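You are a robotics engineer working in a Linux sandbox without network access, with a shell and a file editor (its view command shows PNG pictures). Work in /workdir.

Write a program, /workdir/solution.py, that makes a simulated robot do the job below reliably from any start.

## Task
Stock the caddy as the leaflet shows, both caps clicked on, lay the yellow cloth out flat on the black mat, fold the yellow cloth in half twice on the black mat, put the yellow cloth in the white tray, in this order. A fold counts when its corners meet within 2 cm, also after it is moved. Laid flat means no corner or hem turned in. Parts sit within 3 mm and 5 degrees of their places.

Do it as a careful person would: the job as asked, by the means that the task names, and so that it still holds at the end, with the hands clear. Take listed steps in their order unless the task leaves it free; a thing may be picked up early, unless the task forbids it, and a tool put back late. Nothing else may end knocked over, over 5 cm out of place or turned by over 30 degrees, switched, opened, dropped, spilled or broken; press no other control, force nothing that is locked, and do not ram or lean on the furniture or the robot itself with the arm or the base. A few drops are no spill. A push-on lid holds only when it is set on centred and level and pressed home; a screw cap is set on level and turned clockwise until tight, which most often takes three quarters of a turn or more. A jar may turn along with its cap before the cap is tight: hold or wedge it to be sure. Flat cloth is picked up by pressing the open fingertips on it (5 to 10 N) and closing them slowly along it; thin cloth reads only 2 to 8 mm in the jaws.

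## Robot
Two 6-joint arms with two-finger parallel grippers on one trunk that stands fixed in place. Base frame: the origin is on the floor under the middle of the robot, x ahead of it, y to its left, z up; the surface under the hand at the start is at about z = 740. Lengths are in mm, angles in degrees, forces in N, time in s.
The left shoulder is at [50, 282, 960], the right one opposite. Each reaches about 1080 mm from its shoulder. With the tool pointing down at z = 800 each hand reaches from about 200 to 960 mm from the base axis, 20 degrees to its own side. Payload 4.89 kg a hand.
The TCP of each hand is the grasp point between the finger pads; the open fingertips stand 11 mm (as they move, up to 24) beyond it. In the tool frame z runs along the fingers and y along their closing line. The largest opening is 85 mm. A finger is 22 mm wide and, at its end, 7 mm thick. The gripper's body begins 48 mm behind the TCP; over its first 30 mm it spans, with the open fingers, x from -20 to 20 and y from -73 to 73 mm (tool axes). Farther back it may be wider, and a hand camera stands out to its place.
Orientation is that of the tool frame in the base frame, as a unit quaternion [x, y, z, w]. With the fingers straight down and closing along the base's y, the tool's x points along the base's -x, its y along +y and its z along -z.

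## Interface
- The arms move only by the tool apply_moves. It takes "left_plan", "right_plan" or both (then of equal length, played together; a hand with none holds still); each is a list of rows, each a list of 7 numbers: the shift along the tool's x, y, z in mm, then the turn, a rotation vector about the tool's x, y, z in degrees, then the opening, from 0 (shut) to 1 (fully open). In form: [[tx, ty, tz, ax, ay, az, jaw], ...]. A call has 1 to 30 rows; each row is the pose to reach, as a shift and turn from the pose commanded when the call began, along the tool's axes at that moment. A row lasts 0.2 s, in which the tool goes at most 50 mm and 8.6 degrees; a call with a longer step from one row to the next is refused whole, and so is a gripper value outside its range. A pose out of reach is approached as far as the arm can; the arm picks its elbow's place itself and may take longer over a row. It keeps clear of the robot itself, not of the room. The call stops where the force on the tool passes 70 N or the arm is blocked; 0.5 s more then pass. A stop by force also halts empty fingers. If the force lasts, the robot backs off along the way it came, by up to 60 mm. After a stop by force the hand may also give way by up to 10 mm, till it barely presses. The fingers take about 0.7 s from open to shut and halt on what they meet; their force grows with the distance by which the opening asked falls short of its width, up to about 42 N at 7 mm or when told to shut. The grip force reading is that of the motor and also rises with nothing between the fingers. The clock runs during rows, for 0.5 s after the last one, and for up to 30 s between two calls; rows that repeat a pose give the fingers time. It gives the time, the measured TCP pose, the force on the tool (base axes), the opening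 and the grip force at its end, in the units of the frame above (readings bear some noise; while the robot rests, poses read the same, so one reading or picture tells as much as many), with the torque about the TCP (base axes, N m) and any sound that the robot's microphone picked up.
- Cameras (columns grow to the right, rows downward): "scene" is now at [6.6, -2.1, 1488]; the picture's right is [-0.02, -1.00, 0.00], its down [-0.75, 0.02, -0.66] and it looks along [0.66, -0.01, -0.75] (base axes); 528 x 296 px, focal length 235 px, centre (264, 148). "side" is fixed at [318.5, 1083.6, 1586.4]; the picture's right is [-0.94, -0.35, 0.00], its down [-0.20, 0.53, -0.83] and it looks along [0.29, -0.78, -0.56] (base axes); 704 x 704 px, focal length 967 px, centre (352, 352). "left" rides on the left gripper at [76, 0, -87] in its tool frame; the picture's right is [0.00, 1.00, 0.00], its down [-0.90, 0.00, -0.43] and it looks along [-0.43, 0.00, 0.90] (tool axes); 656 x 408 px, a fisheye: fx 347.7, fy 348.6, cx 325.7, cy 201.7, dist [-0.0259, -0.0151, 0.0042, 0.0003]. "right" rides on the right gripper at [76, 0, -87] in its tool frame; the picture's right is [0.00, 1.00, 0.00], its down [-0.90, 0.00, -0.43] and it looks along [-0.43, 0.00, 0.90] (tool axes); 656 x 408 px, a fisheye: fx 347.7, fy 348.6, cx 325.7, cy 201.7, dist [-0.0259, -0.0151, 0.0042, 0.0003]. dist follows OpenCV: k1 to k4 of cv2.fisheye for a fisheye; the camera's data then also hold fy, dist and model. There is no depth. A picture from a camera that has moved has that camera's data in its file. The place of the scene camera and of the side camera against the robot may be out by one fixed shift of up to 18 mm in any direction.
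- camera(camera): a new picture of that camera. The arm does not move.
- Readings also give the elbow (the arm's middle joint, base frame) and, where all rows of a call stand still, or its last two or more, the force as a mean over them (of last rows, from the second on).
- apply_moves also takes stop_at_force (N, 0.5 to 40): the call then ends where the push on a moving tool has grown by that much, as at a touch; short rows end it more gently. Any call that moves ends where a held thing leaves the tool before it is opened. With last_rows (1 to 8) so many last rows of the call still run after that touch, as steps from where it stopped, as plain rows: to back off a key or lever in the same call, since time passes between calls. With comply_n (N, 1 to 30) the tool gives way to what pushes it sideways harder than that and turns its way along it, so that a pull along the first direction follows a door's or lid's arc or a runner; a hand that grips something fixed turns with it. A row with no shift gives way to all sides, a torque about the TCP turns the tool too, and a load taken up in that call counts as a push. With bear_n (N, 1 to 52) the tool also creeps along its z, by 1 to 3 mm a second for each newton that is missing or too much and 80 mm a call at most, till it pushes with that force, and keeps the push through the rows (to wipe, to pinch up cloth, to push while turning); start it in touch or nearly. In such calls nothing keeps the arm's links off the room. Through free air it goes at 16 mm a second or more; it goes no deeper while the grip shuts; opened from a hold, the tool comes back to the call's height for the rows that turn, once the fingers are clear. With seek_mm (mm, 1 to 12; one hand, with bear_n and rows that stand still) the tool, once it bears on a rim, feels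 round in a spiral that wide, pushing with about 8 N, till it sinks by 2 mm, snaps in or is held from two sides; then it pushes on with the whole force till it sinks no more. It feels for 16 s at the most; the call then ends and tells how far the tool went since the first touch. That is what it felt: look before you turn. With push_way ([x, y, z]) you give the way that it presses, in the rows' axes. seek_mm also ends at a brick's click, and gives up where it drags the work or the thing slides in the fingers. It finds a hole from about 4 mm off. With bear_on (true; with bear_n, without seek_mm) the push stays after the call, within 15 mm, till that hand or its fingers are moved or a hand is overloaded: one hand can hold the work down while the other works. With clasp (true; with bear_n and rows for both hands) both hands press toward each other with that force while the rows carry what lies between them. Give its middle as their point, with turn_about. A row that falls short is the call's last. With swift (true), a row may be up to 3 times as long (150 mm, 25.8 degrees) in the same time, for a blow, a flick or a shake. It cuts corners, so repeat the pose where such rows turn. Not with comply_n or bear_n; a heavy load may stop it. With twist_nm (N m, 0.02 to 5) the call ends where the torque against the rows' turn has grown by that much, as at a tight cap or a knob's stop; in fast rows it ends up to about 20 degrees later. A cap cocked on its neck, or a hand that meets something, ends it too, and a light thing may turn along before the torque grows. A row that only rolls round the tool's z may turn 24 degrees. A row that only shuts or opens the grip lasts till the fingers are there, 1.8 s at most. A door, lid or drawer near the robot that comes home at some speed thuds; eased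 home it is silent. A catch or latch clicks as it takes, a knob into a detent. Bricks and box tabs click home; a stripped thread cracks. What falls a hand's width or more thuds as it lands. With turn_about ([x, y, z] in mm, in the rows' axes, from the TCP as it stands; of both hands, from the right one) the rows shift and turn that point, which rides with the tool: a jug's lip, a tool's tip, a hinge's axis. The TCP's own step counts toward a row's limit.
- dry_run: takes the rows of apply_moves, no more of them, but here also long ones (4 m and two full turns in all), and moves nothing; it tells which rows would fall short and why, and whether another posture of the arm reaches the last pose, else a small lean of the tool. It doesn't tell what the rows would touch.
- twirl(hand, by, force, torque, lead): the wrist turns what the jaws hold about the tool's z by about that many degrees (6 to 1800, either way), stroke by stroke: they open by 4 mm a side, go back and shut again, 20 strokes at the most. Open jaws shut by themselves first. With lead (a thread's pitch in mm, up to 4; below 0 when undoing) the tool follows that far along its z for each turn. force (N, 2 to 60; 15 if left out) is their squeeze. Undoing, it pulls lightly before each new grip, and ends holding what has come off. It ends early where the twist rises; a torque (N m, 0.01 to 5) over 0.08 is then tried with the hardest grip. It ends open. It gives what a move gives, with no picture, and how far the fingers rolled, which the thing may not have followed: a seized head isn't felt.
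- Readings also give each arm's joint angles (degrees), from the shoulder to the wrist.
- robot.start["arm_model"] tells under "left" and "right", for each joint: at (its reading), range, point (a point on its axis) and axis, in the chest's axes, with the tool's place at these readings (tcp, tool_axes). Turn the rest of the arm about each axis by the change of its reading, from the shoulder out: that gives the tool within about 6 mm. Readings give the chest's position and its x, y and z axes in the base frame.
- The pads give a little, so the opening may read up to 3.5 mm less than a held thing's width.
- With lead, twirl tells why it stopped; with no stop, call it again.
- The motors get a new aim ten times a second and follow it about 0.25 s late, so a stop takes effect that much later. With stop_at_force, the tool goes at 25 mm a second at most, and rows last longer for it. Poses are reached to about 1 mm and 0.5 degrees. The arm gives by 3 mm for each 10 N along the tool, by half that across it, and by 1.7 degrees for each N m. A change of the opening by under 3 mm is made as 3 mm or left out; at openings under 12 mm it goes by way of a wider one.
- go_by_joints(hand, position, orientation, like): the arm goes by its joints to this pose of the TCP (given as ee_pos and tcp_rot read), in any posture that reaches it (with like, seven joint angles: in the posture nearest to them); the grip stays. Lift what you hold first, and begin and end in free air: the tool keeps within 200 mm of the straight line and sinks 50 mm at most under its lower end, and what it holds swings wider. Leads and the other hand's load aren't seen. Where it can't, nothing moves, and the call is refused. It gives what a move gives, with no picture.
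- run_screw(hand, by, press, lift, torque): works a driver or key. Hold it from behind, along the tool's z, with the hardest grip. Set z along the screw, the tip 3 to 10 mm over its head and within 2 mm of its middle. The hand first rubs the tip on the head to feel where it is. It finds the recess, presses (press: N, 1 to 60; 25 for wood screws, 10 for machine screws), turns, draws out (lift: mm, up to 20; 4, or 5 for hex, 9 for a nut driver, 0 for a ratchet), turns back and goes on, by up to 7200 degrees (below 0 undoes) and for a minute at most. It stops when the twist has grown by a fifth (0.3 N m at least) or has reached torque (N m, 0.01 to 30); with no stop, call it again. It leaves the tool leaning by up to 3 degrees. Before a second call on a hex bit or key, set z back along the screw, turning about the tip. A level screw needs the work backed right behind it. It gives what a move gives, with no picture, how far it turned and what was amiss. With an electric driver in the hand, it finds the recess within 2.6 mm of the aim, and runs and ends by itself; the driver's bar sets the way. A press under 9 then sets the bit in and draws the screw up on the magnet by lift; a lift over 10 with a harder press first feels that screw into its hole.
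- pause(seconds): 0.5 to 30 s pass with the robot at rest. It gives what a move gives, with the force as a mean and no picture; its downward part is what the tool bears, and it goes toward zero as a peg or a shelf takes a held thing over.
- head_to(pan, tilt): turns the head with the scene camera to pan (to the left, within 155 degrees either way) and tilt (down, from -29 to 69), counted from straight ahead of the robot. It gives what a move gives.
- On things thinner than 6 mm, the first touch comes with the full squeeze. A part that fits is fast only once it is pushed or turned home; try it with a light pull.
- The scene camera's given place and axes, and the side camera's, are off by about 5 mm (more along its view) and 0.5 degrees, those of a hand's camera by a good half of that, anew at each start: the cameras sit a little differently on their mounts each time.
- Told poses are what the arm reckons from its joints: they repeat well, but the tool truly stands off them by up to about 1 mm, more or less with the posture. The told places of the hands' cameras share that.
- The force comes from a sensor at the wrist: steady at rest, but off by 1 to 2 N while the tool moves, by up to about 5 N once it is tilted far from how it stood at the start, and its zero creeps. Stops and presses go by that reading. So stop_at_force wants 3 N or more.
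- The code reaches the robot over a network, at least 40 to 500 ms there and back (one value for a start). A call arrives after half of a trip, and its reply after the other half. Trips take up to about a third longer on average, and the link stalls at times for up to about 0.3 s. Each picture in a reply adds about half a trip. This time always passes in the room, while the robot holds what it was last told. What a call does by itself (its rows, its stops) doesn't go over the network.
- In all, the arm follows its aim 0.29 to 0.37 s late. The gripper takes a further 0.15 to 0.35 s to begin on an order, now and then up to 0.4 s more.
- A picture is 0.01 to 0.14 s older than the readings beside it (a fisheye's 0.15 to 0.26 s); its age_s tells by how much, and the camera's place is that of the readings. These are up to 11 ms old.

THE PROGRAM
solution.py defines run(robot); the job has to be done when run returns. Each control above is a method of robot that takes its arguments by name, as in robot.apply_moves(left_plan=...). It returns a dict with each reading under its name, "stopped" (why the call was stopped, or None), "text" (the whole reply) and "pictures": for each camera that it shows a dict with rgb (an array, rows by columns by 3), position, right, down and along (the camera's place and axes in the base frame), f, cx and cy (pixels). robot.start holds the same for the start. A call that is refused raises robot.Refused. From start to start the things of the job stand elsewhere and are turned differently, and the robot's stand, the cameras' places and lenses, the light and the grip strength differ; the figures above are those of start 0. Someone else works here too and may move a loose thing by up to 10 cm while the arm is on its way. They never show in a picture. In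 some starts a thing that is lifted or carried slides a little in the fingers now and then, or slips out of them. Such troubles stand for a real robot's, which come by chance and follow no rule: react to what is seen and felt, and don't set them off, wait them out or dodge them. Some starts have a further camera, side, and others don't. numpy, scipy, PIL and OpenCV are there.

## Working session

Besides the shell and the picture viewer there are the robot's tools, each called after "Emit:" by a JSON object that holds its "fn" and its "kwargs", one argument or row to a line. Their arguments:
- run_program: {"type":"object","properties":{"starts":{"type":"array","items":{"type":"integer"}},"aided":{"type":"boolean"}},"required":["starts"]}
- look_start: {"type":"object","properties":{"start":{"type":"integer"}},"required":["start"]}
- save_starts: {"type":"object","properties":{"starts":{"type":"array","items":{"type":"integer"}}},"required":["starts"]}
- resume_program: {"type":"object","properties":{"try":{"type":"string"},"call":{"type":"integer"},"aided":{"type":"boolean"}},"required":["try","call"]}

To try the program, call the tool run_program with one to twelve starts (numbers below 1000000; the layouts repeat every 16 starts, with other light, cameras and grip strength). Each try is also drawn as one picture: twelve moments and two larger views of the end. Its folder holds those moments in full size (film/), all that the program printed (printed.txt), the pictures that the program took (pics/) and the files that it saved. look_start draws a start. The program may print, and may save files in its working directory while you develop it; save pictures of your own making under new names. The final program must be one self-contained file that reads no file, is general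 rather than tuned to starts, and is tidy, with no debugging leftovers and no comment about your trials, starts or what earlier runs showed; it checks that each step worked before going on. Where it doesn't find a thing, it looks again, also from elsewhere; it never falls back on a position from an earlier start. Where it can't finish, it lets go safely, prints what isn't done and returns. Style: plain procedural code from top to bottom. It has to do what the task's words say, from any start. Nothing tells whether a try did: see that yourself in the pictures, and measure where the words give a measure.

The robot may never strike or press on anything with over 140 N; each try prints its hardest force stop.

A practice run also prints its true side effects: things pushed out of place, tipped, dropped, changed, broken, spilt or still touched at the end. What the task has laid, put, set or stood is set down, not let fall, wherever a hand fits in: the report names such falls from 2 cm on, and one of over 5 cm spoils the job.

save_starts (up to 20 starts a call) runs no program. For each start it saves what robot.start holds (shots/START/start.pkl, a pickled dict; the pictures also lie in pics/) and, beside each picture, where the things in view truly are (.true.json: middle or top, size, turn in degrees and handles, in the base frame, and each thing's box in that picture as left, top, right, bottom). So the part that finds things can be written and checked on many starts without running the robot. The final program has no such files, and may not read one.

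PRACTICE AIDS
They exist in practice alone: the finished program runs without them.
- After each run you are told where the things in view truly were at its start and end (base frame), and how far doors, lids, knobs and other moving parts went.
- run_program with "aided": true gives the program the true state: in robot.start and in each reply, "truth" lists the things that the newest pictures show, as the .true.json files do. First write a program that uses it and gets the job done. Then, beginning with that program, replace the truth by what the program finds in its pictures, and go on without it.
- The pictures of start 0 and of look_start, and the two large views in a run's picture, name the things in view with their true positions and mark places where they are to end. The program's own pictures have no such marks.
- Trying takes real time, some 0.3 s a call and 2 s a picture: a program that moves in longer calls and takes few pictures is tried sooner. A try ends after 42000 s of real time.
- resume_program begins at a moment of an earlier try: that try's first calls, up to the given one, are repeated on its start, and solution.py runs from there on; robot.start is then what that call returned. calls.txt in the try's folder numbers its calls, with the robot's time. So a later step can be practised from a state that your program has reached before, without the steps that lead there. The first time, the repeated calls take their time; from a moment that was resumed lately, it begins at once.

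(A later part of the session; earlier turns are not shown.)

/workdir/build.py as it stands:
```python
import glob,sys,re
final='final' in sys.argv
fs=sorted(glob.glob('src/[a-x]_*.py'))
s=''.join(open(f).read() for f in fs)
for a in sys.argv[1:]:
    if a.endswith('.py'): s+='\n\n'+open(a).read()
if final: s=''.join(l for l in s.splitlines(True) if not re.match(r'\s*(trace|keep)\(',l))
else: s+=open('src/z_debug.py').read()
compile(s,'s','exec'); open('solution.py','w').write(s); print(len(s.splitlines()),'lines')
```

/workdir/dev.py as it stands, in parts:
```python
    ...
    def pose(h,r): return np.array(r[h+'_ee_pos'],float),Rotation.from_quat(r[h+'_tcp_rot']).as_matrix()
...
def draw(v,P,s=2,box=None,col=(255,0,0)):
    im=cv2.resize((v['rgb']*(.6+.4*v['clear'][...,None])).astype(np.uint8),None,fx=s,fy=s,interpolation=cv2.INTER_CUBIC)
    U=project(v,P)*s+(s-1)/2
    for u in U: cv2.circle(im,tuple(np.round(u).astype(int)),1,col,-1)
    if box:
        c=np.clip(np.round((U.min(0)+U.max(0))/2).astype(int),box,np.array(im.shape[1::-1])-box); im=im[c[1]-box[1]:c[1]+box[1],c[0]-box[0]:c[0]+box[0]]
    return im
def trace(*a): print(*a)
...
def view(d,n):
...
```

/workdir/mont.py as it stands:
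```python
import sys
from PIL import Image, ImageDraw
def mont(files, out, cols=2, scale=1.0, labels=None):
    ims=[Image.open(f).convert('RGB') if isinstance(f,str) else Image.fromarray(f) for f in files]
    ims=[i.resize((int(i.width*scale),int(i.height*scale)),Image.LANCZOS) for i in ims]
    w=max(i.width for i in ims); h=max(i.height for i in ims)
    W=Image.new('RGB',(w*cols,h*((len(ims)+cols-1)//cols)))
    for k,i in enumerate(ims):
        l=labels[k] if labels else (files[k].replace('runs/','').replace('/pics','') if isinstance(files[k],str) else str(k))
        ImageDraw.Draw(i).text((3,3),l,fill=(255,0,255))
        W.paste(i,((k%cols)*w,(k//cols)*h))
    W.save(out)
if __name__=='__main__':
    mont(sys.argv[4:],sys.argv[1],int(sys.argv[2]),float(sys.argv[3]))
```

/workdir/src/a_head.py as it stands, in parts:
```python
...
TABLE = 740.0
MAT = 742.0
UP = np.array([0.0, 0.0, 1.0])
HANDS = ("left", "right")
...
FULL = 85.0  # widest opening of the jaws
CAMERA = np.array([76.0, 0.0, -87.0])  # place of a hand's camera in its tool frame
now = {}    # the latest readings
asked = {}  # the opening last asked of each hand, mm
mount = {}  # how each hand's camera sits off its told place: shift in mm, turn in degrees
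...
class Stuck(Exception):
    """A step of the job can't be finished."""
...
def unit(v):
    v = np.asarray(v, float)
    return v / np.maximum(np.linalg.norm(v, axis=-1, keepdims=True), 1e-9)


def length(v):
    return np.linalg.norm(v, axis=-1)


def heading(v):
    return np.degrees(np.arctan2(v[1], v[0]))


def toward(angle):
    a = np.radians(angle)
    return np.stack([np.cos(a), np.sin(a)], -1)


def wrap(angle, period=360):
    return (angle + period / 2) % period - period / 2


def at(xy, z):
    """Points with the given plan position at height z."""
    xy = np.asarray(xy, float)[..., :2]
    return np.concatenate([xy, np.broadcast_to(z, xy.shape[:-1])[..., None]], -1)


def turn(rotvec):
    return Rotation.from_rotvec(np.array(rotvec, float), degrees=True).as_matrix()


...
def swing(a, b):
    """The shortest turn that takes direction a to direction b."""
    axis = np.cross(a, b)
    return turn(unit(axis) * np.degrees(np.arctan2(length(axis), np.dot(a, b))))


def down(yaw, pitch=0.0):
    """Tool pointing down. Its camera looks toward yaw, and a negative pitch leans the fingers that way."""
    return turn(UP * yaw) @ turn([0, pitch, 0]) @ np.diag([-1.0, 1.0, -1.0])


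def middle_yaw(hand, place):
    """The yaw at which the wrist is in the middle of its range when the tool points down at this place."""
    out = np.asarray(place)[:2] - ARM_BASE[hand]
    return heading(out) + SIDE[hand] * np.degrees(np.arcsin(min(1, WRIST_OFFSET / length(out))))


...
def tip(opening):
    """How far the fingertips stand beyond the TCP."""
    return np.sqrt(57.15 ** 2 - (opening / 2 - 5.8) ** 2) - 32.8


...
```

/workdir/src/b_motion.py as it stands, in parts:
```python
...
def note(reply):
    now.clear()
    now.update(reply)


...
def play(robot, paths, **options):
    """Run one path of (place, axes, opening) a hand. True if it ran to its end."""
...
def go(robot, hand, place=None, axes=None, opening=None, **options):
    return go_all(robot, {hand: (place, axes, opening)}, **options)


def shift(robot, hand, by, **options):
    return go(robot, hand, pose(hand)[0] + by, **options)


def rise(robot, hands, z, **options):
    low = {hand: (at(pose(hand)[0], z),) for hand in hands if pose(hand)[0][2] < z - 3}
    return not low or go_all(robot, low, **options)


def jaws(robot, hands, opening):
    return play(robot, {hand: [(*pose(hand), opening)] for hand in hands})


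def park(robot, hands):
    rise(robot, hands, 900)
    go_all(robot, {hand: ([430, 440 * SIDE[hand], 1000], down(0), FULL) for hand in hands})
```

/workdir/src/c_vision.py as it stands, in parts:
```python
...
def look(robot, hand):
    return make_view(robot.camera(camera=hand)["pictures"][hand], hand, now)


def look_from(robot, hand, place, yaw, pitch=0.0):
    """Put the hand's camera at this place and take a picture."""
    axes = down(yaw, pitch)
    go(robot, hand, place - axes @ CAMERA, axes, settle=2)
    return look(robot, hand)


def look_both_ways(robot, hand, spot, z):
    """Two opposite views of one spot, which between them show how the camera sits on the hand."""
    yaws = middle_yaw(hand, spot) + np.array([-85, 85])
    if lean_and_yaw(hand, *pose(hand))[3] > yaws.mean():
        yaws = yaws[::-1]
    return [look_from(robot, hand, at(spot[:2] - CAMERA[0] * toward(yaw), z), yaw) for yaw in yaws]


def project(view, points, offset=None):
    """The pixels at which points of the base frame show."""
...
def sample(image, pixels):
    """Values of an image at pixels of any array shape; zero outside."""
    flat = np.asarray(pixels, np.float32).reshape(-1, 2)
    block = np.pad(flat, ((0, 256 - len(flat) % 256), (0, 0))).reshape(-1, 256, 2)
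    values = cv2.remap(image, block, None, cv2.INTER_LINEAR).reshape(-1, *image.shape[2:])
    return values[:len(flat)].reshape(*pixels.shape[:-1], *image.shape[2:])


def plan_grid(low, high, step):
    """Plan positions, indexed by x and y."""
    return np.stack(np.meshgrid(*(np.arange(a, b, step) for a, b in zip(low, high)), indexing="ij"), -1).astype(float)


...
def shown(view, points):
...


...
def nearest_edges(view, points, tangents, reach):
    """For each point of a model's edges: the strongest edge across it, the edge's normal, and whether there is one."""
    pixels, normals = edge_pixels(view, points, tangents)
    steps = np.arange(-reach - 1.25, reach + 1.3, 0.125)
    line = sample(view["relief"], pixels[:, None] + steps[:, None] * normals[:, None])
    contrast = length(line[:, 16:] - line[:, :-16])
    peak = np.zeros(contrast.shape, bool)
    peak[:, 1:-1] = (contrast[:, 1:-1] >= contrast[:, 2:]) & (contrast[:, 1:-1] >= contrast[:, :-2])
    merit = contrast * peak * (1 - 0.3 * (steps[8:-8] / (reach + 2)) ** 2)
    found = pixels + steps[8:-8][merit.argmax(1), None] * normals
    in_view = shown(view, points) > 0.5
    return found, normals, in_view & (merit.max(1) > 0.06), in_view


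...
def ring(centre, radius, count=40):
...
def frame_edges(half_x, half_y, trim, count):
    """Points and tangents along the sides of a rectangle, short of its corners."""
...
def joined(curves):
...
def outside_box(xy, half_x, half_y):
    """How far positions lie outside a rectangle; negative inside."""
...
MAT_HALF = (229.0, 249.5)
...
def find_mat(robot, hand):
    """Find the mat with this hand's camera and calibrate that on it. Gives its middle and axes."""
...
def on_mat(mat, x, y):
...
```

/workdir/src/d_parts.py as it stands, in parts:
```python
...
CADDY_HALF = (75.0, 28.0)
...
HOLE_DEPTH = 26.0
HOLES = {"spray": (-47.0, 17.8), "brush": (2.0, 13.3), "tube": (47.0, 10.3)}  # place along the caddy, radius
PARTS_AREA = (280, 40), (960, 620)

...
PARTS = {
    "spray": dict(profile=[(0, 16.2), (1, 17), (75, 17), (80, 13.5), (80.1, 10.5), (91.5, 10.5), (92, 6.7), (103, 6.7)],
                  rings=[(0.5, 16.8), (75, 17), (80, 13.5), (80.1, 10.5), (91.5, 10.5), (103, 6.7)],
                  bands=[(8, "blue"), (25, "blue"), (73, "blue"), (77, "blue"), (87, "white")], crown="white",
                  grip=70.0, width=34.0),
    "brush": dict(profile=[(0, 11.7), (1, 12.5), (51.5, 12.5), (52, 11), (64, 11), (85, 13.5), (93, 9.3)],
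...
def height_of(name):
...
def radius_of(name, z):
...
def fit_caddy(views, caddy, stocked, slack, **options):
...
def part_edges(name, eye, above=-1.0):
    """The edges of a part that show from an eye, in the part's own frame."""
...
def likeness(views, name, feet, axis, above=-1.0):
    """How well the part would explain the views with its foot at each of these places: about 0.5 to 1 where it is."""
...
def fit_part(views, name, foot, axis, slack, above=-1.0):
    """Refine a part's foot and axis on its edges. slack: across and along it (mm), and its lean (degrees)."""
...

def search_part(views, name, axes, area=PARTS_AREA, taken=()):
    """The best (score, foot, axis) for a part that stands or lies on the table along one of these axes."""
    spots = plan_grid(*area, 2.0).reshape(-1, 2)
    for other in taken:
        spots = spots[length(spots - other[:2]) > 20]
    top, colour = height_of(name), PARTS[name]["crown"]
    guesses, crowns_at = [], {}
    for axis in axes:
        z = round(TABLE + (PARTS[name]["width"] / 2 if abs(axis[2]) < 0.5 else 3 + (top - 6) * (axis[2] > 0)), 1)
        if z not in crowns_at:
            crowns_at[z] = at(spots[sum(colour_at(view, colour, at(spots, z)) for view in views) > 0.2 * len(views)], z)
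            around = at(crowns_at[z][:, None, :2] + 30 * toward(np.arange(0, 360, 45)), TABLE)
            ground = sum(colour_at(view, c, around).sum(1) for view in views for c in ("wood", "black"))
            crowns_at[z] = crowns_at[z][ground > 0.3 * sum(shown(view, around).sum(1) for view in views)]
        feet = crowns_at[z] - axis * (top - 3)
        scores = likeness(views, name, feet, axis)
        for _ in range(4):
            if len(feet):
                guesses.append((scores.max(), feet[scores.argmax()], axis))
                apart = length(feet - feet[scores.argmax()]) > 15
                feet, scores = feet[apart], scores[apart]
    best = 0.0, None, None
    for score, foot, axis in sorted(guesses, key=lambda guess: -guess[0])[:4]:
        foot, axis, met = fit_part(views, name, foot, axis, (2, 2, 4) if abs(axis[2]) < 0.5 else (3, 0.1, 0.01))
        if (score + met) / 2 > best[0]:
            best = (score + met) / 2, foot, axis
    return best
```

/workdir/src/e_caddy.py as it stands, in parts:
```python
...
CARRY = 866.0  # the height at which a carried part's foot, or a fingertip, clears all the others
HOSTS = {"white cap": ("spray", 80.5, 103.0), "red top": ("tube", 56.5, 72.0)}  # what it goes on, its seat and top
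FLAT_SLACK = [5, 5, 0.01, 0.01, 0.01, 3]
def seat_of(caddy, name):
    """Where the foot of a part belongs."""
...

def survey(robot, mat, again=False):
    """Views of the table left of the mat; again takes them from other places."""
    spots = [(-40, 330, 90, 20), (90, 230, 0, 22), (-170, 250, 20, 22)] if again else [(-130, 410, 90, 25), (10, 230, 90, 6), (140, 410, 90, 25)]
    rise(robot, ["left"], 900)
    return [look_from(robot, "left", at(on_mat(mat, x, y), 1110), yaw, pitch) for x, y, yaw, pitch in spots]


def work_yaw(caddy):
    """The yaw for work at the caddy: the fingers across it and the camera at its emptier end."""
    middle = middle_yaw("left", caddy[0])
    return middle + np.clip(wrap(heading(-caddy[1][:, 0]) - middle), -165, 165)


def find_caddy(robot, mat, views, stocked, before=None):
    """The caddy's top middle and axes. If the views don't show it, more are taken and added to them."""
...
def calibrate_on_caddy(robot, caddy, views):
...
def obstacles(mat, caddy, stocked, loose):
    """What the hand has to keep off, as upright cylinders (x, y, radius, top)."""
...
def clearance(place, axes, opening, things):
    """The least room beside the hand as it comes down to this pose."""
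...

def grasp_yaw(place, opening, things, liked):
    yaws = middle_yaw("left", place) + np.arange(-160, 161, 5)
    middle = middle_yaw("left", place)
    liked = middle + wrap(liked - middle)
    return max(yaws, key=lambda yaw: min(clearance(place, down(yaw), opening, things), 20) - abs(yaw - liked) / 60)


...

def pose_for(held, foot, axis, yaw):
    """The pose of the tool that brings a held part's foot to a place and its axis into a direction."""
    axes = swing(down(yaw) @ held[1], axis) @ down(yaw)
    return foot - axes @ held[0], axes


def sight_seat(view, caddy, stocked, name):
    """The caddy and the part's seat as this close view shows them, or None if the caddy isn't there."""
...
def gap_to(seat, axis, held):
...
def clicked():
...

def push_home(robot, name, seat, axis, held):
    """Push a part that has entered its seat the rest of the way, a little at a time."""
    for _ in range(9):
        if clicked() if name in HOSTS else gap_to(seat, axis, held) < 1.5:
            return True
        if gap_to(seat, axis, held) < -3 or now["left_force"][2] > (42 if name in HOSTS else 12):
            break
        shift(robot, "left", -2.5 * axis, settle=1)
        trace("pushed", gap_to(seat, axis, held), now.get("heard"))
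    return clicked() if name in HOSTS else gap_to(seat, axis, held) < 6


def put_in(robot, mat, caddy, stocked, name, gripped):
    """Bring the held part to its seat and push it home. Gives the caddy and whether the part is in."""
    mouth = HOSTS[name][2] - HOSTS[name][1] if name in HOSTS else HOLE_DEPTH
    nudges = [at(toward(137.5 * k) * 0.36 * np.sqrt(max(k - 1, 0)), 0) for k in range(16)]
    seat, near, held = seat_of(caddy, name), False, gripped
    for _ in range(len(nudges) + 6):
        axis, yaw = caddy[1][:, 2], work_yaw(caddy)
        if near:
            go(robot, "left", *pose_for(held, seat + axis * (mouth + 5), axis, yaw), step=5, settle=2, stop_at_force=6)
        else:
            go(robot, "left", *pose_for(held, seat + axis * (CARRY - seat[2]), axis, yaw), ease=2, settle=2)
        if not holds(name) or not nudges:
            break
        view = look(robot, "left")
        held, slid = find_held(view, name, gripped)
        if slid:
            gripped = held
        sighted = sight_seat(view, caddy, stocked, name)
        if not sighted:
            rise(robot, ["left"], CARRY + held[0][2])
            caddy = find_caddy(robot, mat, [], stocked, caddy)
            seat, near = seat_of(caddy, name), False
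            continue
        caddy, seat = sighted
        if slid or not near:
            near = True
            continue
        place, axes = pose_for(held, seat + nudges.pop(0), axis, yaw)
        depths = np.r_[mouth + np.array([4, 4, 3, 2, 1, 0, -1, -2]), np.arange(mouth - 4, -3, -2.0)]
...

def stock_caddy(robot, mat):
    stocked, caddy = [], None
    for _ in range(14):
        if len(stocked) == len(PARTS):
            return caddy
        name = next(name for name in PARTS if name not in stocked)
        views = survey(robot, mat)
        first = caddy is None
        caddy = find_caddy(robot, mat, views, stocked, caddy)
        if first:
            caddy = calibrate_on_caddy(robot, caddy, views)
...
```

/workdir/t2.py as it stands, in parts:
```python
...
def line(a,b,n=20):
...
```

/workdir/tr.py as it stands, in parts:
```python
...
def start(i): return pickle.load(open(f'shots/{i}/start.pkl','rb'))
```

```bash
cd /workdir && cat > t9.py <<'E'
from dev import *
ims=[]
for d,n,name,h,ax in (('019_start106',31,'spray',[.38,.03,69.45],[-.01,0,-1]),('019_start106',33,'spray',[1.03,.21,69.45],[-.01,0,-1]),('019_start106',109,'tube',[.62,.29,57.94],[-.01,-.01,-1]),('019_start109',77,'tube',[.4,.1,59.5],[0,0,-1])):
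    v=view(d,n); p,a=pose('left'); foot=p+a@h; A=swing(UP,a@unit(ax)+[1e-6,0,0])
    c=v['T']['cleaning caddy']; cad=(at(np.array(c['centre']),772.5),turn(UP*c['yaw']))
    cad,met=fit_caddy([v],cad,[] if name=='spray' else ['spray','brush'],FLAT_SLACK); print(cad[0],met)
    C=joined([ring(np.array([x,0,0]),r) for x,r in HOLES.values()]+frame_edges(*CADDY_HALF,3,24))[0]@cad[1].T+cad[0]
    P=foot+part_edges(name,(v['position']-foot)@A)[0]@A.T
    im=draw(v,np.vstack([P,C]),3); ims.append(im[380:1100,650:1300])
mont(ims,'v/a.png',2)
E
python3 t9.py
```

```text
[627.37 404.63 772.5 ] 0.4308510638297872
[627.6  405.24 772.5 ] 0.5185185185185185
[627.2  406.08 772.5 ] 0.5567010309278351
[632.18 345.75 772.5 ] 0.5858585858585859
```

View /workdir/v/a.png

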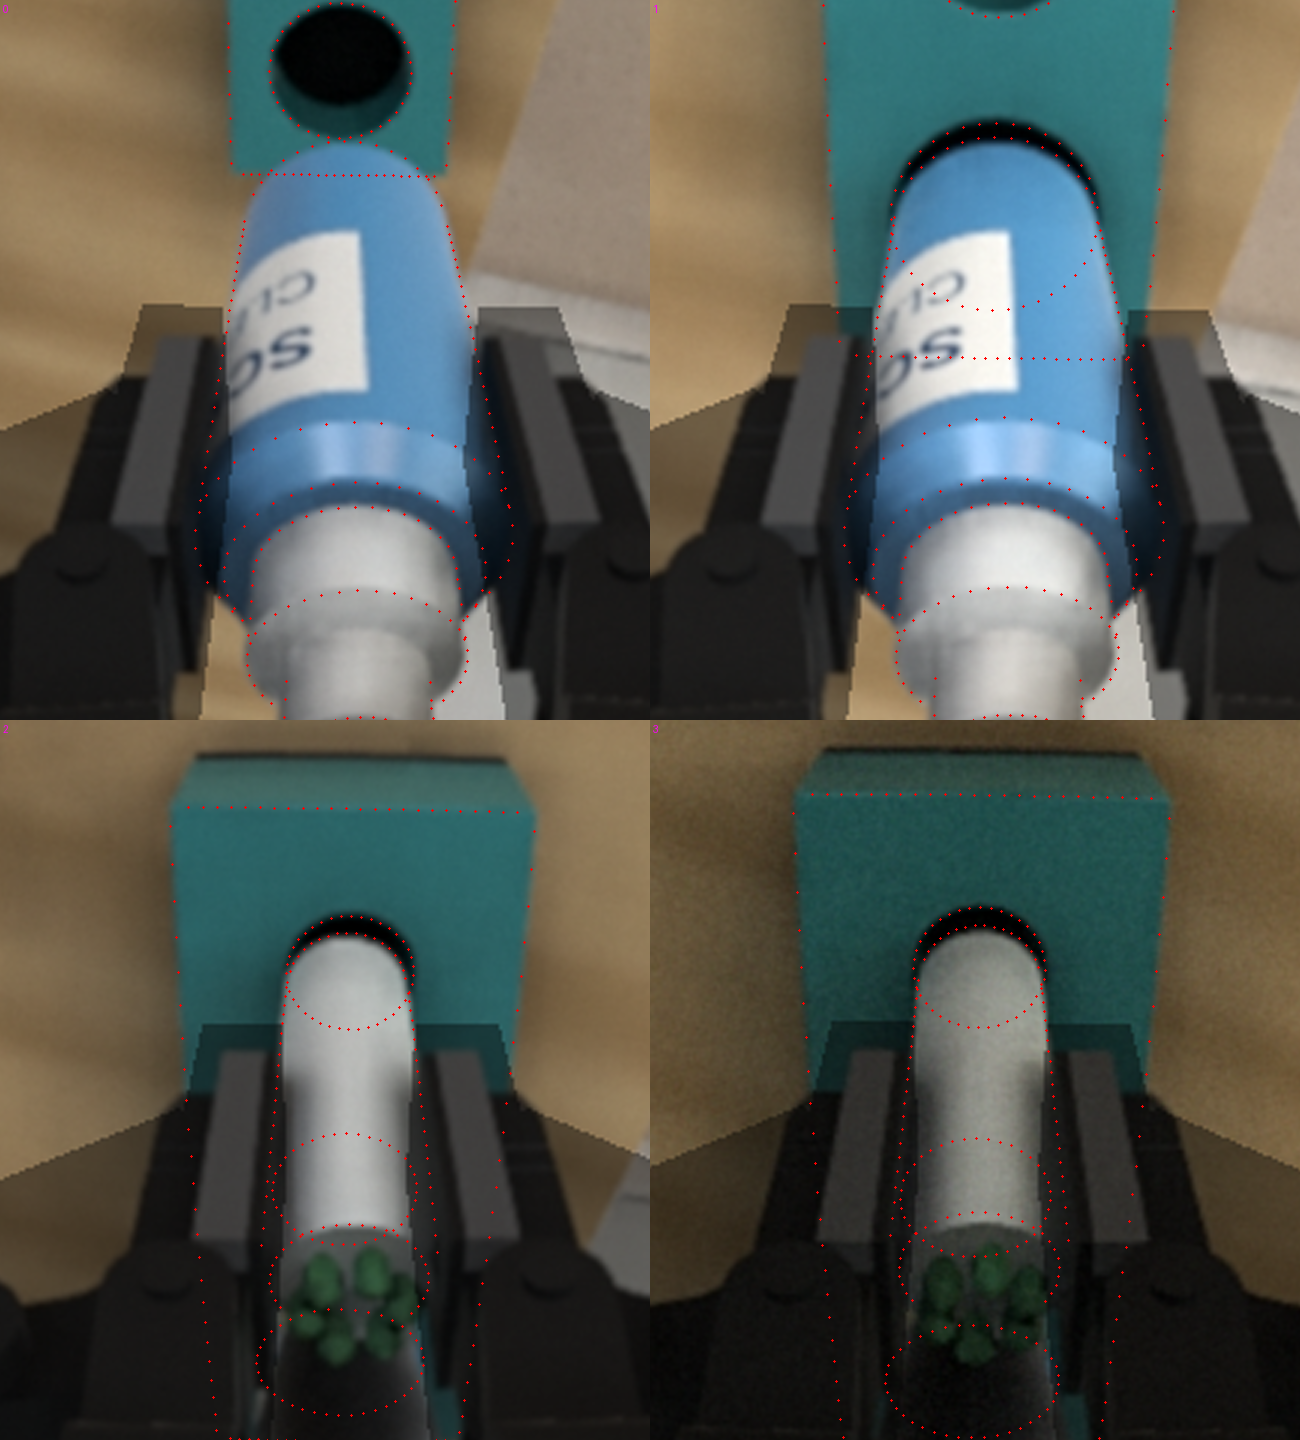

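```bash
cd /workdir && python3 - <<'E'
s=open('src/c_vision.py').read()
old=s[s.index('    steps = np.arange(-reach - 1.25'):s.index('    in_view = shown(view, points) > 0.5')]
new='''    steps = np.arange(-reach - 2.25, reach + 2.3, 0.125)
    lines = [sample(view[kind], pixels[:, None] + steps[:, None] * normals[:, None]) for kind in ("relief", "smooth")]
    contrast, slope = (length(line[:, 16:] - line[:, :-16]) for line in lines)
    steps = steps[8:-8]
    peak = (contrast >= np.roll(contrast, 1, 1)) & (contrast >= np.roll(contrast, -1, 1)) & (np.abs(steps) < reach + 0.7)
    merit = contrast * peak * (1 - 0.3 * (steps / (reach + 2)) ** 2)
    # The log scale finds edges in any light but draws them toward their dark side; the plain values place them.
    close = np.abs(steps - steps[merit.argmax(1), None]) <= 1.25
    found = pixels + steps[(slope * close).argmax(1), None] * normals
'''
open('src/c_vision.py','w').write(s.replace(old,new))
E
cat > t9.py <<'E'
from dev import *
import dev,re
dev.trace=lambda *a:None
# relative error at successful / failed sets
for gam in (1,2.2):
  print('gamma',gam)
  for s in (100,101,104,105,106,109):
    d='019_start%d'%s; L=open('runs/%s/log.txt'%d).read().split('\n'); out=[]
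    for name,z in (('spray',69.7),('brush',57.7),('tube',59.7)):
        ns=[int(L[i-1].split()[0]) for i,l in enumerate(L) if '# held '+name in l][:2]
        r=[]
        for n in ns:
            v=view(d,n); p,a=pose('left')
            v['smooth']=cv2.GaussianBlur(v['rgb'].astype(np.float32)**gam,(0,0),.8)
            f,ax,met=fit_part([v],name,p+a@[0,0,z],-a[:,2],(.6,.03,1)); 
            f2,ax2,met2=fit_part([v],name,f,ax,(2,5,4))
            r+=[((f-p)@a)[0],met,((f2-p)@a)[2]-z,met2]
        out.append(np.array(r))
    print(s,*out)
E
python3 t9.py
```

```text
gamma 1
100 [ 0.43  0.7  -0.12  0.71  0.56  0.72 -0.23  0.76] [ 1.01  0.59  0.71  0.57  1.46  0.69 -0.89  0.72] [-0.45  0.9  -1.62  0.93 -0.25  0.93 -1.39  0.95]
101 [ 0.22  0.66 -0.46  0.66  0.24  0.6  -1.07  0.66] [ 0.32  0.72 -1.4   0.72  0.48  0.74 -1.6   0.7 ] [-0.62  0.75 -4.73  0.92 -0.22  0.87 -2.03  0.91]
104 [-0.11  0.66  1.23  0.79 -0.06  0.67  0.97  0.79] [0.81 0.64 1.85 0.67 0.93 0.65 1.88 0.7 ] [-0.04  0.95 -0.13  0.95  0.03  0.95 -0.26  0.93]
105 [-0.48  0.72 -1.    0.62 -0.19  0.66 -1.28  0.63] [ 0.22  0.6  -3.13  0.75  0.26  0.59  2.39  0.73] [ 0.7   0.93 -2.22  0.93  0.31  0.91 -3.19  0.96]
106 [-0.07  0.73 -0.41  0.74  0.22  0.75 -0.28  0.75] [-0.57  0.62 -3.26  0.74  0.1   0.54 -3.59  0.74] [-1.12  0.91 -4.05  0.93 -0.72  0.84 -3.53  0.93]
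109 [ 0.31  0.73 -0.4   0.72 -0.12  0.67 -1.1   0.71] [ 0.2   0.68 -2.19  0.69 -0.21  0.68 -2.39  0.76] [-0.76  0.88 -1.06  0.76 -0.55  0.88 -2.15  0.93]
gamma 2.2
100 [ 0.4   0.69 -0.25  0.73  0.23  0.68 -0.47  0.72] [ 1.    0.57 -0.08  0.6   1.29  0.73 -1.11  0.71] [-0.71  0.93 -0.93  0.95 -0.56  0.9  -1.55  0.93]
101 [ 0.23  0.65 -0.56  0.64 -0.02  0.64 -0.94  0.7 ] [ 0.26  0.75 -1.22  0.78  0.13  0.65 -0.87  0.71] [-0.76  0.84 -2.83  0.9  -0.6   0.85 10.57  0.53]
104 [-0.35  0.61  1.2   0.77 -0.29  0.66  0.97  0.77] [0.57 0.64 1.16 0.64 0.73 0.64 1.53 0.66] [-0.27  0.91  0.34  0.91 -0.24  0.93  0.37  0.93]
105 [-0.36  0.66 -1.3   0.59 -0.46  0.62 -1.3   0.6 ] [ 0.21  0.56 -3.92  0.75 -0.15  0.6  -3.95  0.77] [ 0.49  0.87 -2.36  0.98  0.09  0.94 -1.76  0.95]
106 [-0.27  0.71 -0.53  0.7   0.02  0.71 -0.16  0.71] [-0.9   0.59 -1.69  0.64 -0.13  0.6  -3.53  0.69] [-1.33  0.91 -3.63  0.95 -0.97  0.93 -2.58  0.93]
109 [ 0.17  0.73 -0.14  0.74 -0.31  0.65 -0.9   0.71] [-0.05  0.68  0.08  0.73 -0.51  0.65 -2.28  0.79] [-0.98  0.88  1.    0.69 -0.95  0.93 -2.07  0.95]
```

```bash
cd /workdir && for s in 100 101 102 103 104 105 106 107 108 109 110 111; do f=runs/019_start$s/log.txt; echo "$s $(for p in spray brush tube white red; do grep "# held $p" $f | head -1 | sed 's/.*held [a-z ]*//; s/\] \[/ /; s/ *-1\. *\].*//; s/  */ /g' | tr '\n' '|'; grep "# set $p" $f | tail -1 | sed 's/.*set [a-z ]*//; s/ .*//' | tr '\n' ' ' ; done)"; done
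```

```text
100 [ 0.58 -0.02 69.39 -0.01 -0.|1.04 [ 0.66 0.81 58.5 -0.01 -0.02|-1.26 [ 0.07 -0.09 59.27 -0.01 -0.|-0.57 [-0.78 0.1 29.65 -0.03 -0.02|0.42 [ 0.39 -0.14 28.06 0.01 -0.01|-0.98 
101 [ 0.34 0.06 69.75 -0.01 -0.01|0.27 [-0.2 0.15 59.33 -0.02 0.|-1.43 [ 4.71 -0.29 48.25 0.04 0.|37.20 
102 [ 0.01 -0.06 71.49 0.01 -0.01|2.05 [ 0.08 -0.56 59.44 -0. 0.01|-0.42 [ 0.64 -0.16 60.41 -0. -0.|0.52 [-0.28 0.06 29.53 -0.01 0.|1.17 [ 0.15 0.29 29.57 -0.01 0.02|0.25 
103 [ 0. 0.12 68.86 0.01 0.|0.75 [ 0.59 0.26 56.89 -0. -0.|0.43 [-0.04 0.35 59.2 -0. -0.|0.64 [-0.05 0.11 28.37 -0.01 -0.01|1.48 [ 0.86 0.09 27.58 0.01 0.01|0.56 
104 [ 0.2 0.24 70.05 0.01 0.|1.37 [ 0.2 0.2 59.71 -0.01 0.|-0.53 [ 0.12 -0.15 60.02 0. 0.|1.19 [-0.2 0.06 29.22 -0.02 -0.01|2.04 [ 0.06 0.47 28.6 0.01 0.|0.70 
105 [-0.54 0.01 69.75 0. 0.01|2.38 [ 0.67 0.57 56.92 -0.01 0.01|0.20 [ 1.46 0.71 58.75 -0.01 -0.|0.35 [-0.17 0.57 28.56 -0.02 0.01|1.42 [ 2.83 0.9 25.5 -0.05 0.|2.89 
106 [ 0.38 0.03 69.45 -0.01 -0.|0.93 [ 0.96 0.15 54.06 0.01 0.|2.74 [ 0.12 0.52 57.94 -0.01 -0.01|0.99 [ 1.08 0.14 26.77 -0.03 -0.|2.25 [ 1.25 0.34 27.07 0.01 -0.01|1.40 
107 [-0.85 -0.22 72.04 -0. 0.|-0.64 [ 0.01 0.05 59.18 0.01 -0.01|-0.11 [ 0.28 0.24 61.15 -0.01 -0.01|0.00 [-0.01 0.01 31.05 -0.02 0.|0.23 [-0.63 -0.07 29.06 -0.02 0.01|0.59 
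108 [ 0.43 0.04 68.6 -0. -0.01|0.87 [ 0.63 -0.27 57.74 -0.02 -0.01|-0.12 [ 0.22 -0.07 59.3 -0.01 -0.01|0.58 [ 0.32 -0.74 27.05 -0.01 -0.02|2.18 [-0.22 -0.49 28.55 -0. 0.|0.50 
109 [ 0.62 0.24 69.81 -0. 0.|0.45 [ 0.35 -0.08 57.59 -0. 0.01|-0.38 [ 3.03 0.1 51.56 0.03 0.|33.58 
110 [-0.1 -0.2 70.59 -0. 0.|-0.03 [ 0.31 -0.2 58.76 -0.01 -0.|0.46 [ 0.9 -0.1 59.9 -0. -0.|0.81 [ 0.1 -0.5 29.74 -0.02 0.01|0.87 [ 0.22 -0.17 29.24 0. -0.01|0.65 
111 [ 0.2 -0.18 69.63 0. 0.|-0.40 [-0.24 0.08 57.99 -0. 0.|-0.47 [ 0.89 0.03 59.65 -0.01 0.|-0.16 [-0.21 -0.16 29.21 -0. -0.01|-0.51 [-0.39 -0.34 28.06 0. 0.02|1.88 
```

```bash
cd /workdir && python3 - <<'E'
s=open('src/e_caddy.py').read()
a=s.index('def survey'); b=s.index('def work_yaw')
s=s[:a]+'''def survey(robot, mat, again=False):
    """Views of the table left of the mat; again takes them from other places and of the mat too."""
    spots = [(-130, 410, 90, 25), (10, 230, 90, 6), (140, 410, 90, 25)]
    if again:
        spots = [(110, 330, 0, 22), (-130, 330, 0, 22), (-150, 40, 0, 15), (20, 20, 0, 30)]
    rise(robot, ["left"], 900)
    return [look_from(robot, "left", at(on_mat(mat, x, y), 1110), yaw, pitch) for x, y, yaw, pitch in spots]


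'''+s[b:]
a=s.index('def grasp_yaw'); b=s.index('def pose_for')
s=s[:a]+'''def grasp_yaw(place, opening, things, liked, every=5):
    """The yaw, out of those a whole number of steps from the liked one, that leaves the hand enough room."""
    middle = middle_yaw("left", place)
    yaws = middle + np.clip(wrap(liked + np.arange(0, 360, every) - middle), -165, 165)
    return max(yaws, key=lambda yaw: min(clearance(place, down(yaw), opening, things), 20) - abs(yaw - yaws[0]) / 60)


def come_down(robot, place, free_to):
    """Go down to a place, feeling for anything in the way below the height free_to. True if it got there."""
    if pose("left")[0][2] > free_to + 10:
        go(robot, "left", at(place, free_to), ease=2)
    return go(robot, "left", place, step=5, settle=1, stop_at_force=4)


def holds(name):
    return abs(now["left_width"] - PARTS[name]["width"]) < 4 and asked["left"] == 0


def let_go(robot):
    if asked["left"] == 0:
        jaws(robot, ["left"], min(now["left_width"] + 16, FULL))
    rise(robot, ["left"], CARRY + 24, step=25)


def set_down(robot, place, axes):
    """Put the held part down with the tool in this pose."""
    rise(robot, ["left"], place[2] + CARRY - TABLE, ease=2)
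    go(robot, "left", at(place, pose("left")[0][2]), axes, ease=2)
    come_down(robot, place - UP, place[2] + 25)
    let_go(robot)


def pick_part(robot, name, foot, things, liked_yaw):
    """Take a standing part. Gives its foot and axis in the tool's frame, or None with the hand empty and raised."""
    part, floor = PARTS[name], foot[2]
    opening = part["width"] + 18
    axes = down(grasp_yaw(foot + UP * part["grip"], opening, things, liked_yaw))
    go(robot, "left", at(foot, CARRY + 20), axes, opening, settle=1)
    score, foot, _ = search_part([look(robot, "left")], name, [UP], plan_grid(foot[:2] - 12, foot[:2] + 12, 2))
    trace("hover", name, score, foot, foot is not None and clearance(foot + UP * part["grip"], axes, opening, things))
    if score > 0.5 and come_down(robot, at(foot, floor + part["grip"]), CARRY):
        view = look(robot, "left")
        there = likeness([view], name, at(foot, floor)[None], UP)[0]
        foot, _, met = fit_part([view], name, at(foot, floor), UP, (1.5, 0.02, 0.3))
        trace("between", name, there, foot, met, pose("left")[0])
        if there > 0.3 and met > 0.3:
            if length((foot - pose("left")[0])[:2]) > 1:
                go(robot, "left", at(foot, pose("left")[0][2]))
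            jaws(robot, ["left"], 0)
            place, axes = pose("left")
            if holds(name) and rise(robot, ["left"], CARRY + part["grip"], ease=2) and holds(name):
                return (foot - place) @ axes * [1, 0, 1], UP @ axes
    let_go(robot)
    return None


def right_part(robot, mat, name, foot, axis, things):
    """One step toward standing a fallen part up: onto the free mat, or there a quarter turn with the hand leaning."""
    part, spot, way = PARTS[name], on_mat(mat, -60, 20), -90.0
    opening, lying = part["width"] + 18, abs(axis[2]) < 0.5
    middle = foot + axis * height_of(name) / 2
    yaw = heading(axis) if lying else way
    if length(middle[:2] - spot) > 110 or abs(wrap(yaw - way)) > 25:
        z = tip(part["width"]) + 3 if lying else part["grip"]
        place = at(middle, floor_at(mat, middle) + z)
        grasp = grasp_yaw(place, opening, things, yaw, 180 if lying else 5)
        take, put = (place, down(grasp)), (at(spot, MAT + z), down(grasp + way - yaw))
    elif lying:
        take = at(foot + axis * part["grip"], MAT + 25), down(yaw, 55)
        put = at(spot, MAT + part["grip"]), down(way, -35)
    else:
        take = at(middle[:2] - (25 - part["width"] / 2) * toward(way), MAT + part["grip"]), down(way, -35)
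        put = at(spot, MAT + 25), down(way, 55)
    if go(robot, "left", at(take[0], CARRY + 30), take[1], opening) and come_down(robot, take[0], CARRY):
        jaws(robot, ["left"], 0)
        if holds(name):
            set_down(robot, *put)
    let_go(robot)


def find_held(view, name, held):
    """Where the part sits in the fingers now (its foot and axis in the tool's frame), and whether it has slid."""
    place, axes = pose("left")
    best = first = fit_part([view], name, place + axes @ held[0], axes @ held[1], (0.6, 0.03, 1.0))
    if first[2] < 0.45:
        swung = [axes @ turn([0, lean, 0]) for lean in (0, -8, 8, -16, 16)]
        fits = [fit_part([view], name, place + a @ held[0], a @ held[1], (2, 5, 4)) for a in swung]
        best = max([first] + fits, key=lambda fit: fit[2] + 0.15 * (fit is first))
    trace("held", name, (best[0] - place) @ axes, best[1] @ axes, first[2], best[2])
    return ((best[0] - place) @ axes, best[1] @ axes), best is not first


'''+s[b:]
a=s.index('def push_home')
s=s[:a]+'''def push_home(robot, name, seat, axis, held):
    """Push a part that has entered its seat the rest of the way, a little at a time."""
    for _ in range(10):
        if clicked() if name in HOSTS else gap_to(seat, axis, held) < 1.5:
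            return True
        if gap_to(seat, axis, held) < -5 or now["left_force"][2] > (35 if name in HOSTS else 12):
            break
        shift(robot, "left", -2.5 * axis, settle=1)
        trace("pushed", gap_to(seat, axis, held), now.get("heard"))
    if name in HOSTS:
        return clicked() or press_cap(robot, seat + axis * height_of(name), axis)
    return gap_to(seat, axis, held) < 8


def press_cap(robot, top, axis):
    """Let go of a cap that has been set on and press it home with the shut fingertips."""
    let_go(robot)
    axes = swing(-pose("left")[1][:, 2], axis) @ pose("left")[1]
    go(robot, "left", top + axis * (CARRY + 34 - top[2]), axes)
    jaws(robot, ["left"], 0)
    go(robot, "left", top + axis * (tip(0) - 3), step=5, stop_at_force=4)
    play(robot, {"left": [(*pose("left"), 0)] * 12}, bear_n=52)
    trace("pressed", gap_to(top, axis, [UP * tip(0)]), now.get("heard"))
    home = clicked()
    shift(robot, "left", 30 * axis, step=10)
    return home


def put_in(robot, mat, caddy, stocked, name, gripped):
    """Bring the held part to its seat and push it home. Gives the caddy and whether the part is in."""
    mouth = HOSTS[name][2] - HOSTS[name][1] if name in HOSTS else HOLE_DEPTH
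    nudges = [at(toward(137.5 * k) * 0.45 * np.sqrt(max(k - 1, 0)), 0) for k in range(14)]
    seat, near, held = seat_of(caddy, name), False, gripped
    for _ in range(len(nudges) + 6):
        axis, yaw = caddy[1][:, 2], work_yaw(caddy)
        if near:
            go(robot, "left", *pose_for(held, seat + axis * (mouth + 5), axis, yaw), step=5, settle=2, stop_at_force=6)
        else:
            go(robot, "left", *pose_for(held, seat + axis * (CARRY - seat[2]), axis, yaw), ease=2, settle=2)
        if not holds(name) or not nudges:
            break
        view = look(robot, "left")
        held, slid = find_held(view, name, gripped)
        if slid:
            gripped = held
        sighted = sight_seat(view, caddy, stocked, name)
        if not sighted:
            rise(robot, ["left"], CARRY + held[0][2])
            caddy = find_caddy(robot, mat, [], stocked, caddy)
            seat, near = seat_of(caddy, name), False
            continue
        caddy, seat = sighted
        if slid or not near:
            near = True
            continue
        place, axes = pose_for(held, seat + nudges.pop(0), axis, yaw)
        depths = np.r_[mouth + np.array([4, 4, 3, 2, 1, 0, -1, -2]), np.arange(mouth - 4, -5, -2.0)]
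        play(robot, {"left": [(place + axis * d, axes, 0) for d in depths]}, stop_at_force=5)
        gap = gap_to(seat, axis, held)
        trace("set", name, gap, now.get("heard"), pose("left")[0] + pose("left")[1] @ held[0] - seat - axis * gap)
        if holds(name) and gap < (6 if name in HOSTS else mouth - 10) and push_home(robot, name, seat, axis, held):
            return caddy, True
        if not holds(name):
            break
        if name not in HOSTS and 1.5 < abs(gap - mouth) < 10:
            # The foot stands on the caddy's top, which tells how far it really is from the fingers.
            gripped = held = held[0] + unit(held[0] - CAMERA) * (gap - mouth), held[1]
        shift(robot, "left", axis * max(mouth + 5 - gap_to(seat, axis, held), 3), step=10)
    return caddy, False


def find_parts(views, mat, caddy, names, postures):
    """The foot and axis of those of the named parts that the views show loose on the table."""
    spots = plan_grid(*PARTS_AREA, 2.0).reshape(-1, 2)
    x, y = in_mat(mat, spots).T
    spots = spots[(x > -MAT_HALF[0] - 20) & (y > -MAT_HALF[1]) & ((x < MAT_HALF[0] + 20) | (y > MAT_HALF[1]))]
    spots = spots[outside_box((spots - caddy[0][:2]) @ caddy[1][:2, :2], *CADDY_HALF) > 3]
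    loose = {}
    for name in names:
        score, foot, axis = search_part(views, name, postures, spots)
        trace("part", name, score, foot, axis)
        if score > 0.52:
            if name in HOSTS and hollowness(views, name, foot, axis) > 0:
                foot, axis = foot + axis * height_of(name), -axis
            loose[name] = (at(foot, floor_at(mat, foot)), UP) if axis[2] > 0.5 else (foot, axis)
            for z in np.arange(0, height_of(name), 10):
                spots = spots[length(spots - (foot + axis * z)[:2]) > PARTS[name]["width"] / 2 + 6]
    return loose


def stock_caddy(robot, mat):
    """Put the parts in, in the leaflet's order. Gives the caddy."""
    stocked, caddy, failures = [], None, 0
    while failures < 12:
        views = survey(robot, mat)
        if caddy is None:
            caddy = calibrate_on_caddy(robot, find_caddy(robot, mat, views, stocked), views)
        else:
            caddy = find_caddy(robot, mat, views, stocked, caddy)
        unseen = [name for name in PARTS if name not in stocked or not shows_seated(views, caddy, stocked, name)]
        loose = find_parts(views, mat, caddy, unseen, [UP])
        if unseen and (failures or len(loose) < len(unseen)):
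            views += survey(robot, mat, again=True)
            loose = find_parts(views, mat, caddy, unseen, [UP, *at(toward(np.arange(0, 360, 10)), 0)])
        stocked = [name for name in stocked if name not in loose]
        if len(stocked) == len(PARTS):
            return caddy
        name = next(name for name in PARTS if name not in stocked)
        failures += 1
        if name not in loose:
            failures += 3
            continue
        foot, axis = loose.pop(name)
        things = obstacles(mat, caddy, stocked, loose)
        if axis[2] < 0.5:
            right_part(robot, mat, name, foot, axis, things)
            continue
        held = pick_part(robot, name, foot, things, work_yaw(caddy))
        if held:
            caddy, seated = put_in(robot, mat, caddy, stocked, name, held)
            if seated:
                stocked, failures = stocked + [name], 0
            elif holds(name):
                set_down(robot, *pose_for(held, at(on_mat(mat, -60, 20), MAT), UP, 0))
            let_go(robot)
    raise Stuck("the %s could not be put in its place" % name)


def shows_seated(views, caddy, stocked, name):
    capped = any(HOSTS[cap][0] == name for cap in stocked if cap in HOSTS)
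    score = likeness(views, name, seat_of(caddy, name)[None], caddy[1][:, 2], -1 if name in HOSTS else HOLE_DEPTH + 4)[0]
    trace("seated", name, score)
    return capped or score > 0.2
'''
s=s.replace('''    raise Stuck("the %s could not be put in its place" % name)


'''+s[s.index('def shows_seated'):],'''    raise Stuck("the %s could not be put in its place" % name)
''').replace('def stock_caddy',s[s.index('def shows_seated'):]+'\n\ndef stock_caddy')
open('src/e_caddy.py','w').write(s)

s=open('src/d_parts.py').read()
s=s.replace('''def search_part(views, name, axes, area=PARTS_AREA, taken=()):
    """The best (score, foot, axis) for a part that stands or lies on the table along one of these axes."""
    spots = plan_grid(*area, 2.0).reshape(-1, 2)
    for other in taken:
        spots = spots[length(spots - other[:2]) > 20]
''','''def hollowness(views, name, foot, axis):
    """Above zero if a cap's end toward axis is its open one: an open end is unevenly lit, a shut one evenly."""
    disc = np.vstack([ring(0, share * radius_of(name, 1), 12)[0] for share in (0.3, 0.55, 0.75)]) @ swing(UP, axis).T
    votes = []
    for end, sign in ((foot + axis * height_of(name), 1), (foot, -1)):
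        for view in views:
            if sign * unit(view["position"] - end) @ axis > 0.45 and shown(view, end + disc).min() > 0.9:
                votes.append(sign * (sample(view["relief"], project(view, end + disc)).std(0).max() - 0.05))
    trace("hollow", name, np.array(votes) * 100)
    return np.median(votes) if votes else 0.0


def search_part(views, name, axes, spots):
    """The best (score, foot, axis) for a part that stands or lies along one of these axes with its top over a spot."""
''').replace("PARTS_AREA = (280, 40), (960, 620)","PARTS_AREA = (280, -300), (1000, 680)")
open('src/d_parts.py','w').write(s)
s=open('src/c_vision.py').read()
s+='''

def in_mat(mat, points):
    """Plan positions in the mat's own frame."""
    return (np.asarray(points)[..., :2] - mat[0][:2]) @ mat[1][:2, :2]


def floor_at(mat, point):
    return MAT if outside_box(in_mat(mat, point), *MAT_HALF) < 0 else TABLE
'''
open('src/c_vision.py','w').write(s)
E
cat > x_drop.py <<'E'
_pick = pick_part
_dropped = []
def pick_part(robot, name, foot, things, liked):
    h = _pick(robot, name, foot, things, liked)
    k = int(abs(robot.start['left_ee_pos'][0]) * 10) % 6
    if h and not _dropped and name == (list(PARTS) + ['red top'])[k]:
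        _dropped.append(name); trace('DROP', name)
        shift(robot, 'left', [0, -50, 0]); jaws(robot, ['left'], 60); jaws(robot, ['left'], 0)
    return h
E
python3 build.py x_drop.py; cat > t9.py <<'E'
from dev import *
import time,tr
print({i:int(abs(tr.start(i)['left_ee_pos'][0])*10)%6 for i in range(16)})
d='019_start106'; L=open('runs/%s/log.txt'%d).read().split('\n')
ns=[int(l.split()[0]) for l in L if 'CAM left stock_caddy/survey' in l]
V=[view(d,n) for n in ns[3:6]]; mat=[np.array([652,14,742.]),turn(UP*2)]
t=time.time(); cad=find_caddy(None,mat,V,['spray']); print(time.time()-t)
shows_seated(V,cad,['spray'],'spray')
find_parts(V,mat,cad,list(PARTS),[UP]); print(time.time()-t)
find_parts(V,mat,cad,list(PARTS),[UP,*at(toward(np.arange(0,360,10)),0)]); print(time.time()-t)
E
python3 t9.py
```

```text
985 lines
{0: 2, 1: 1, 2: 1, 3: 4, 4: 4, 5: 1, 6: 2, 7: 3, 8: 1, 9: 5, 10: 3, 11: 1, 12: 3, 13: 2, 14: 1, 15: 1}
caddy 0.66696274 [626.21 405.89 772.5 ] -163.63375587094575 0.619140625
0.5462532043457031
seated spray 0.81225586
part spray 0.23180256207693087 [891.31 162.44 739.98] [-0.  0.  1.]
part brush 0.6698999168864569 [482.84 329.11 740.21] [0. 0. 1.]
part tube 0.8102752247177962 [700.58 298.02 739.96] [-0. -0.  1.]
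part white cap 0.8120871099179665 [566.66 300.91 740.07] [-0. -0.  1.]
hollow white cap [-3.07 -3.86 -2.65]
part red top 0.7986033506560744 [474.57 413.08 740.05] [ 0. -0.  1.]
hollow red top [1.77 3.2  2.25]
3.056138038635254
part spray 0.34753681275365533 [907.98 588.52 755.29] [ 0.05 -1.   -0.08]
part brush 0.6698999168864569 [482.84 329.11 740.21] [0. 0. 1.]
part tube 0.8102752247177962 [700.58 298.02 739.96] [-0. -0.  1.]
part white cap 0.8120871099179665 [566.66 300.91 740.07] [-0. -0.  1.]
hollow white cap [-3.07 -3.86 -2.65]
part red top 0.7340339206324683 [486.09 413.21 752.58] [-0.99 -0.11  0.02]
hollow red top [-7.9]
13.152591466903687
```

```bash
cd /workdir && cat > x_flip.py <<'E'
TN = {'spray': 'screen spray', 'brush': 'dusting brush', 'tube': 'swab tube', 'white cap': 'spray cap', 'red top': 'swab tube top'}
def tru(robot, name):
    for t in robot.camera(camera='left')['truth']:
        if t['name'] == TN[name]:
            trace('TRUE', t); return np.array(t['centre'], float)
def run(robot):
    note(robot.start)
    for hand in HANDS:
        asked[hand], mount[hand] = FULL, np.zeros(6)
    park(robot, ["right"])
    mat = find_mat(robot, "left")
    views = survey(robot, mat); caddy = find_caddy(robot, mat, views, [])
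    globals()['hollowness'] = lambda *a: -1
    loose = find_parts(views, mat, caddy, list(PARTS), [UP])
    k = int(abs(robot.start['left_ee_pos'][0]) * 10) % 6
    for j, name in enumerate(['white cap', 'red top', list(PARTS)[k % 3]]):
        foot, axis = loose.pop(name); things = obstacles(mat, caddy, [], loose); h = height_of(name)
        c = foot + UP * h / 2; spot = at(on_mat(mat, -60, 20), MAT)
        Y = np.array([0, 1.0, 0])
        for step, ax in enumerate([-UP, -UP, -Y] + ([-UP, Y] if 0 else [])):
            if step == 2 and name not in HOSTS: pass
            trace('STEP', name, step)
            right_part(robot, mat, name, c - ax * h / 2, ax, things)
            if step:
                look_both_ways(robot, 'left', spot, 965)
                look_from(robot, 'left', spot + [-76, 0, 223], 0)
            c = tru(robot, name)
            if step and j != 1: survey(robot, mat, True)
        held = pick_part(robot, name, at(c, MAT), things, 0)
        if held: set_down(robot, *pose_for(held, at(on_mat(mat, 100, 150 - 80 * j), MAT), UP, 0))
E
python3 build.py x_flip.py
```

```text
1006 lines
```

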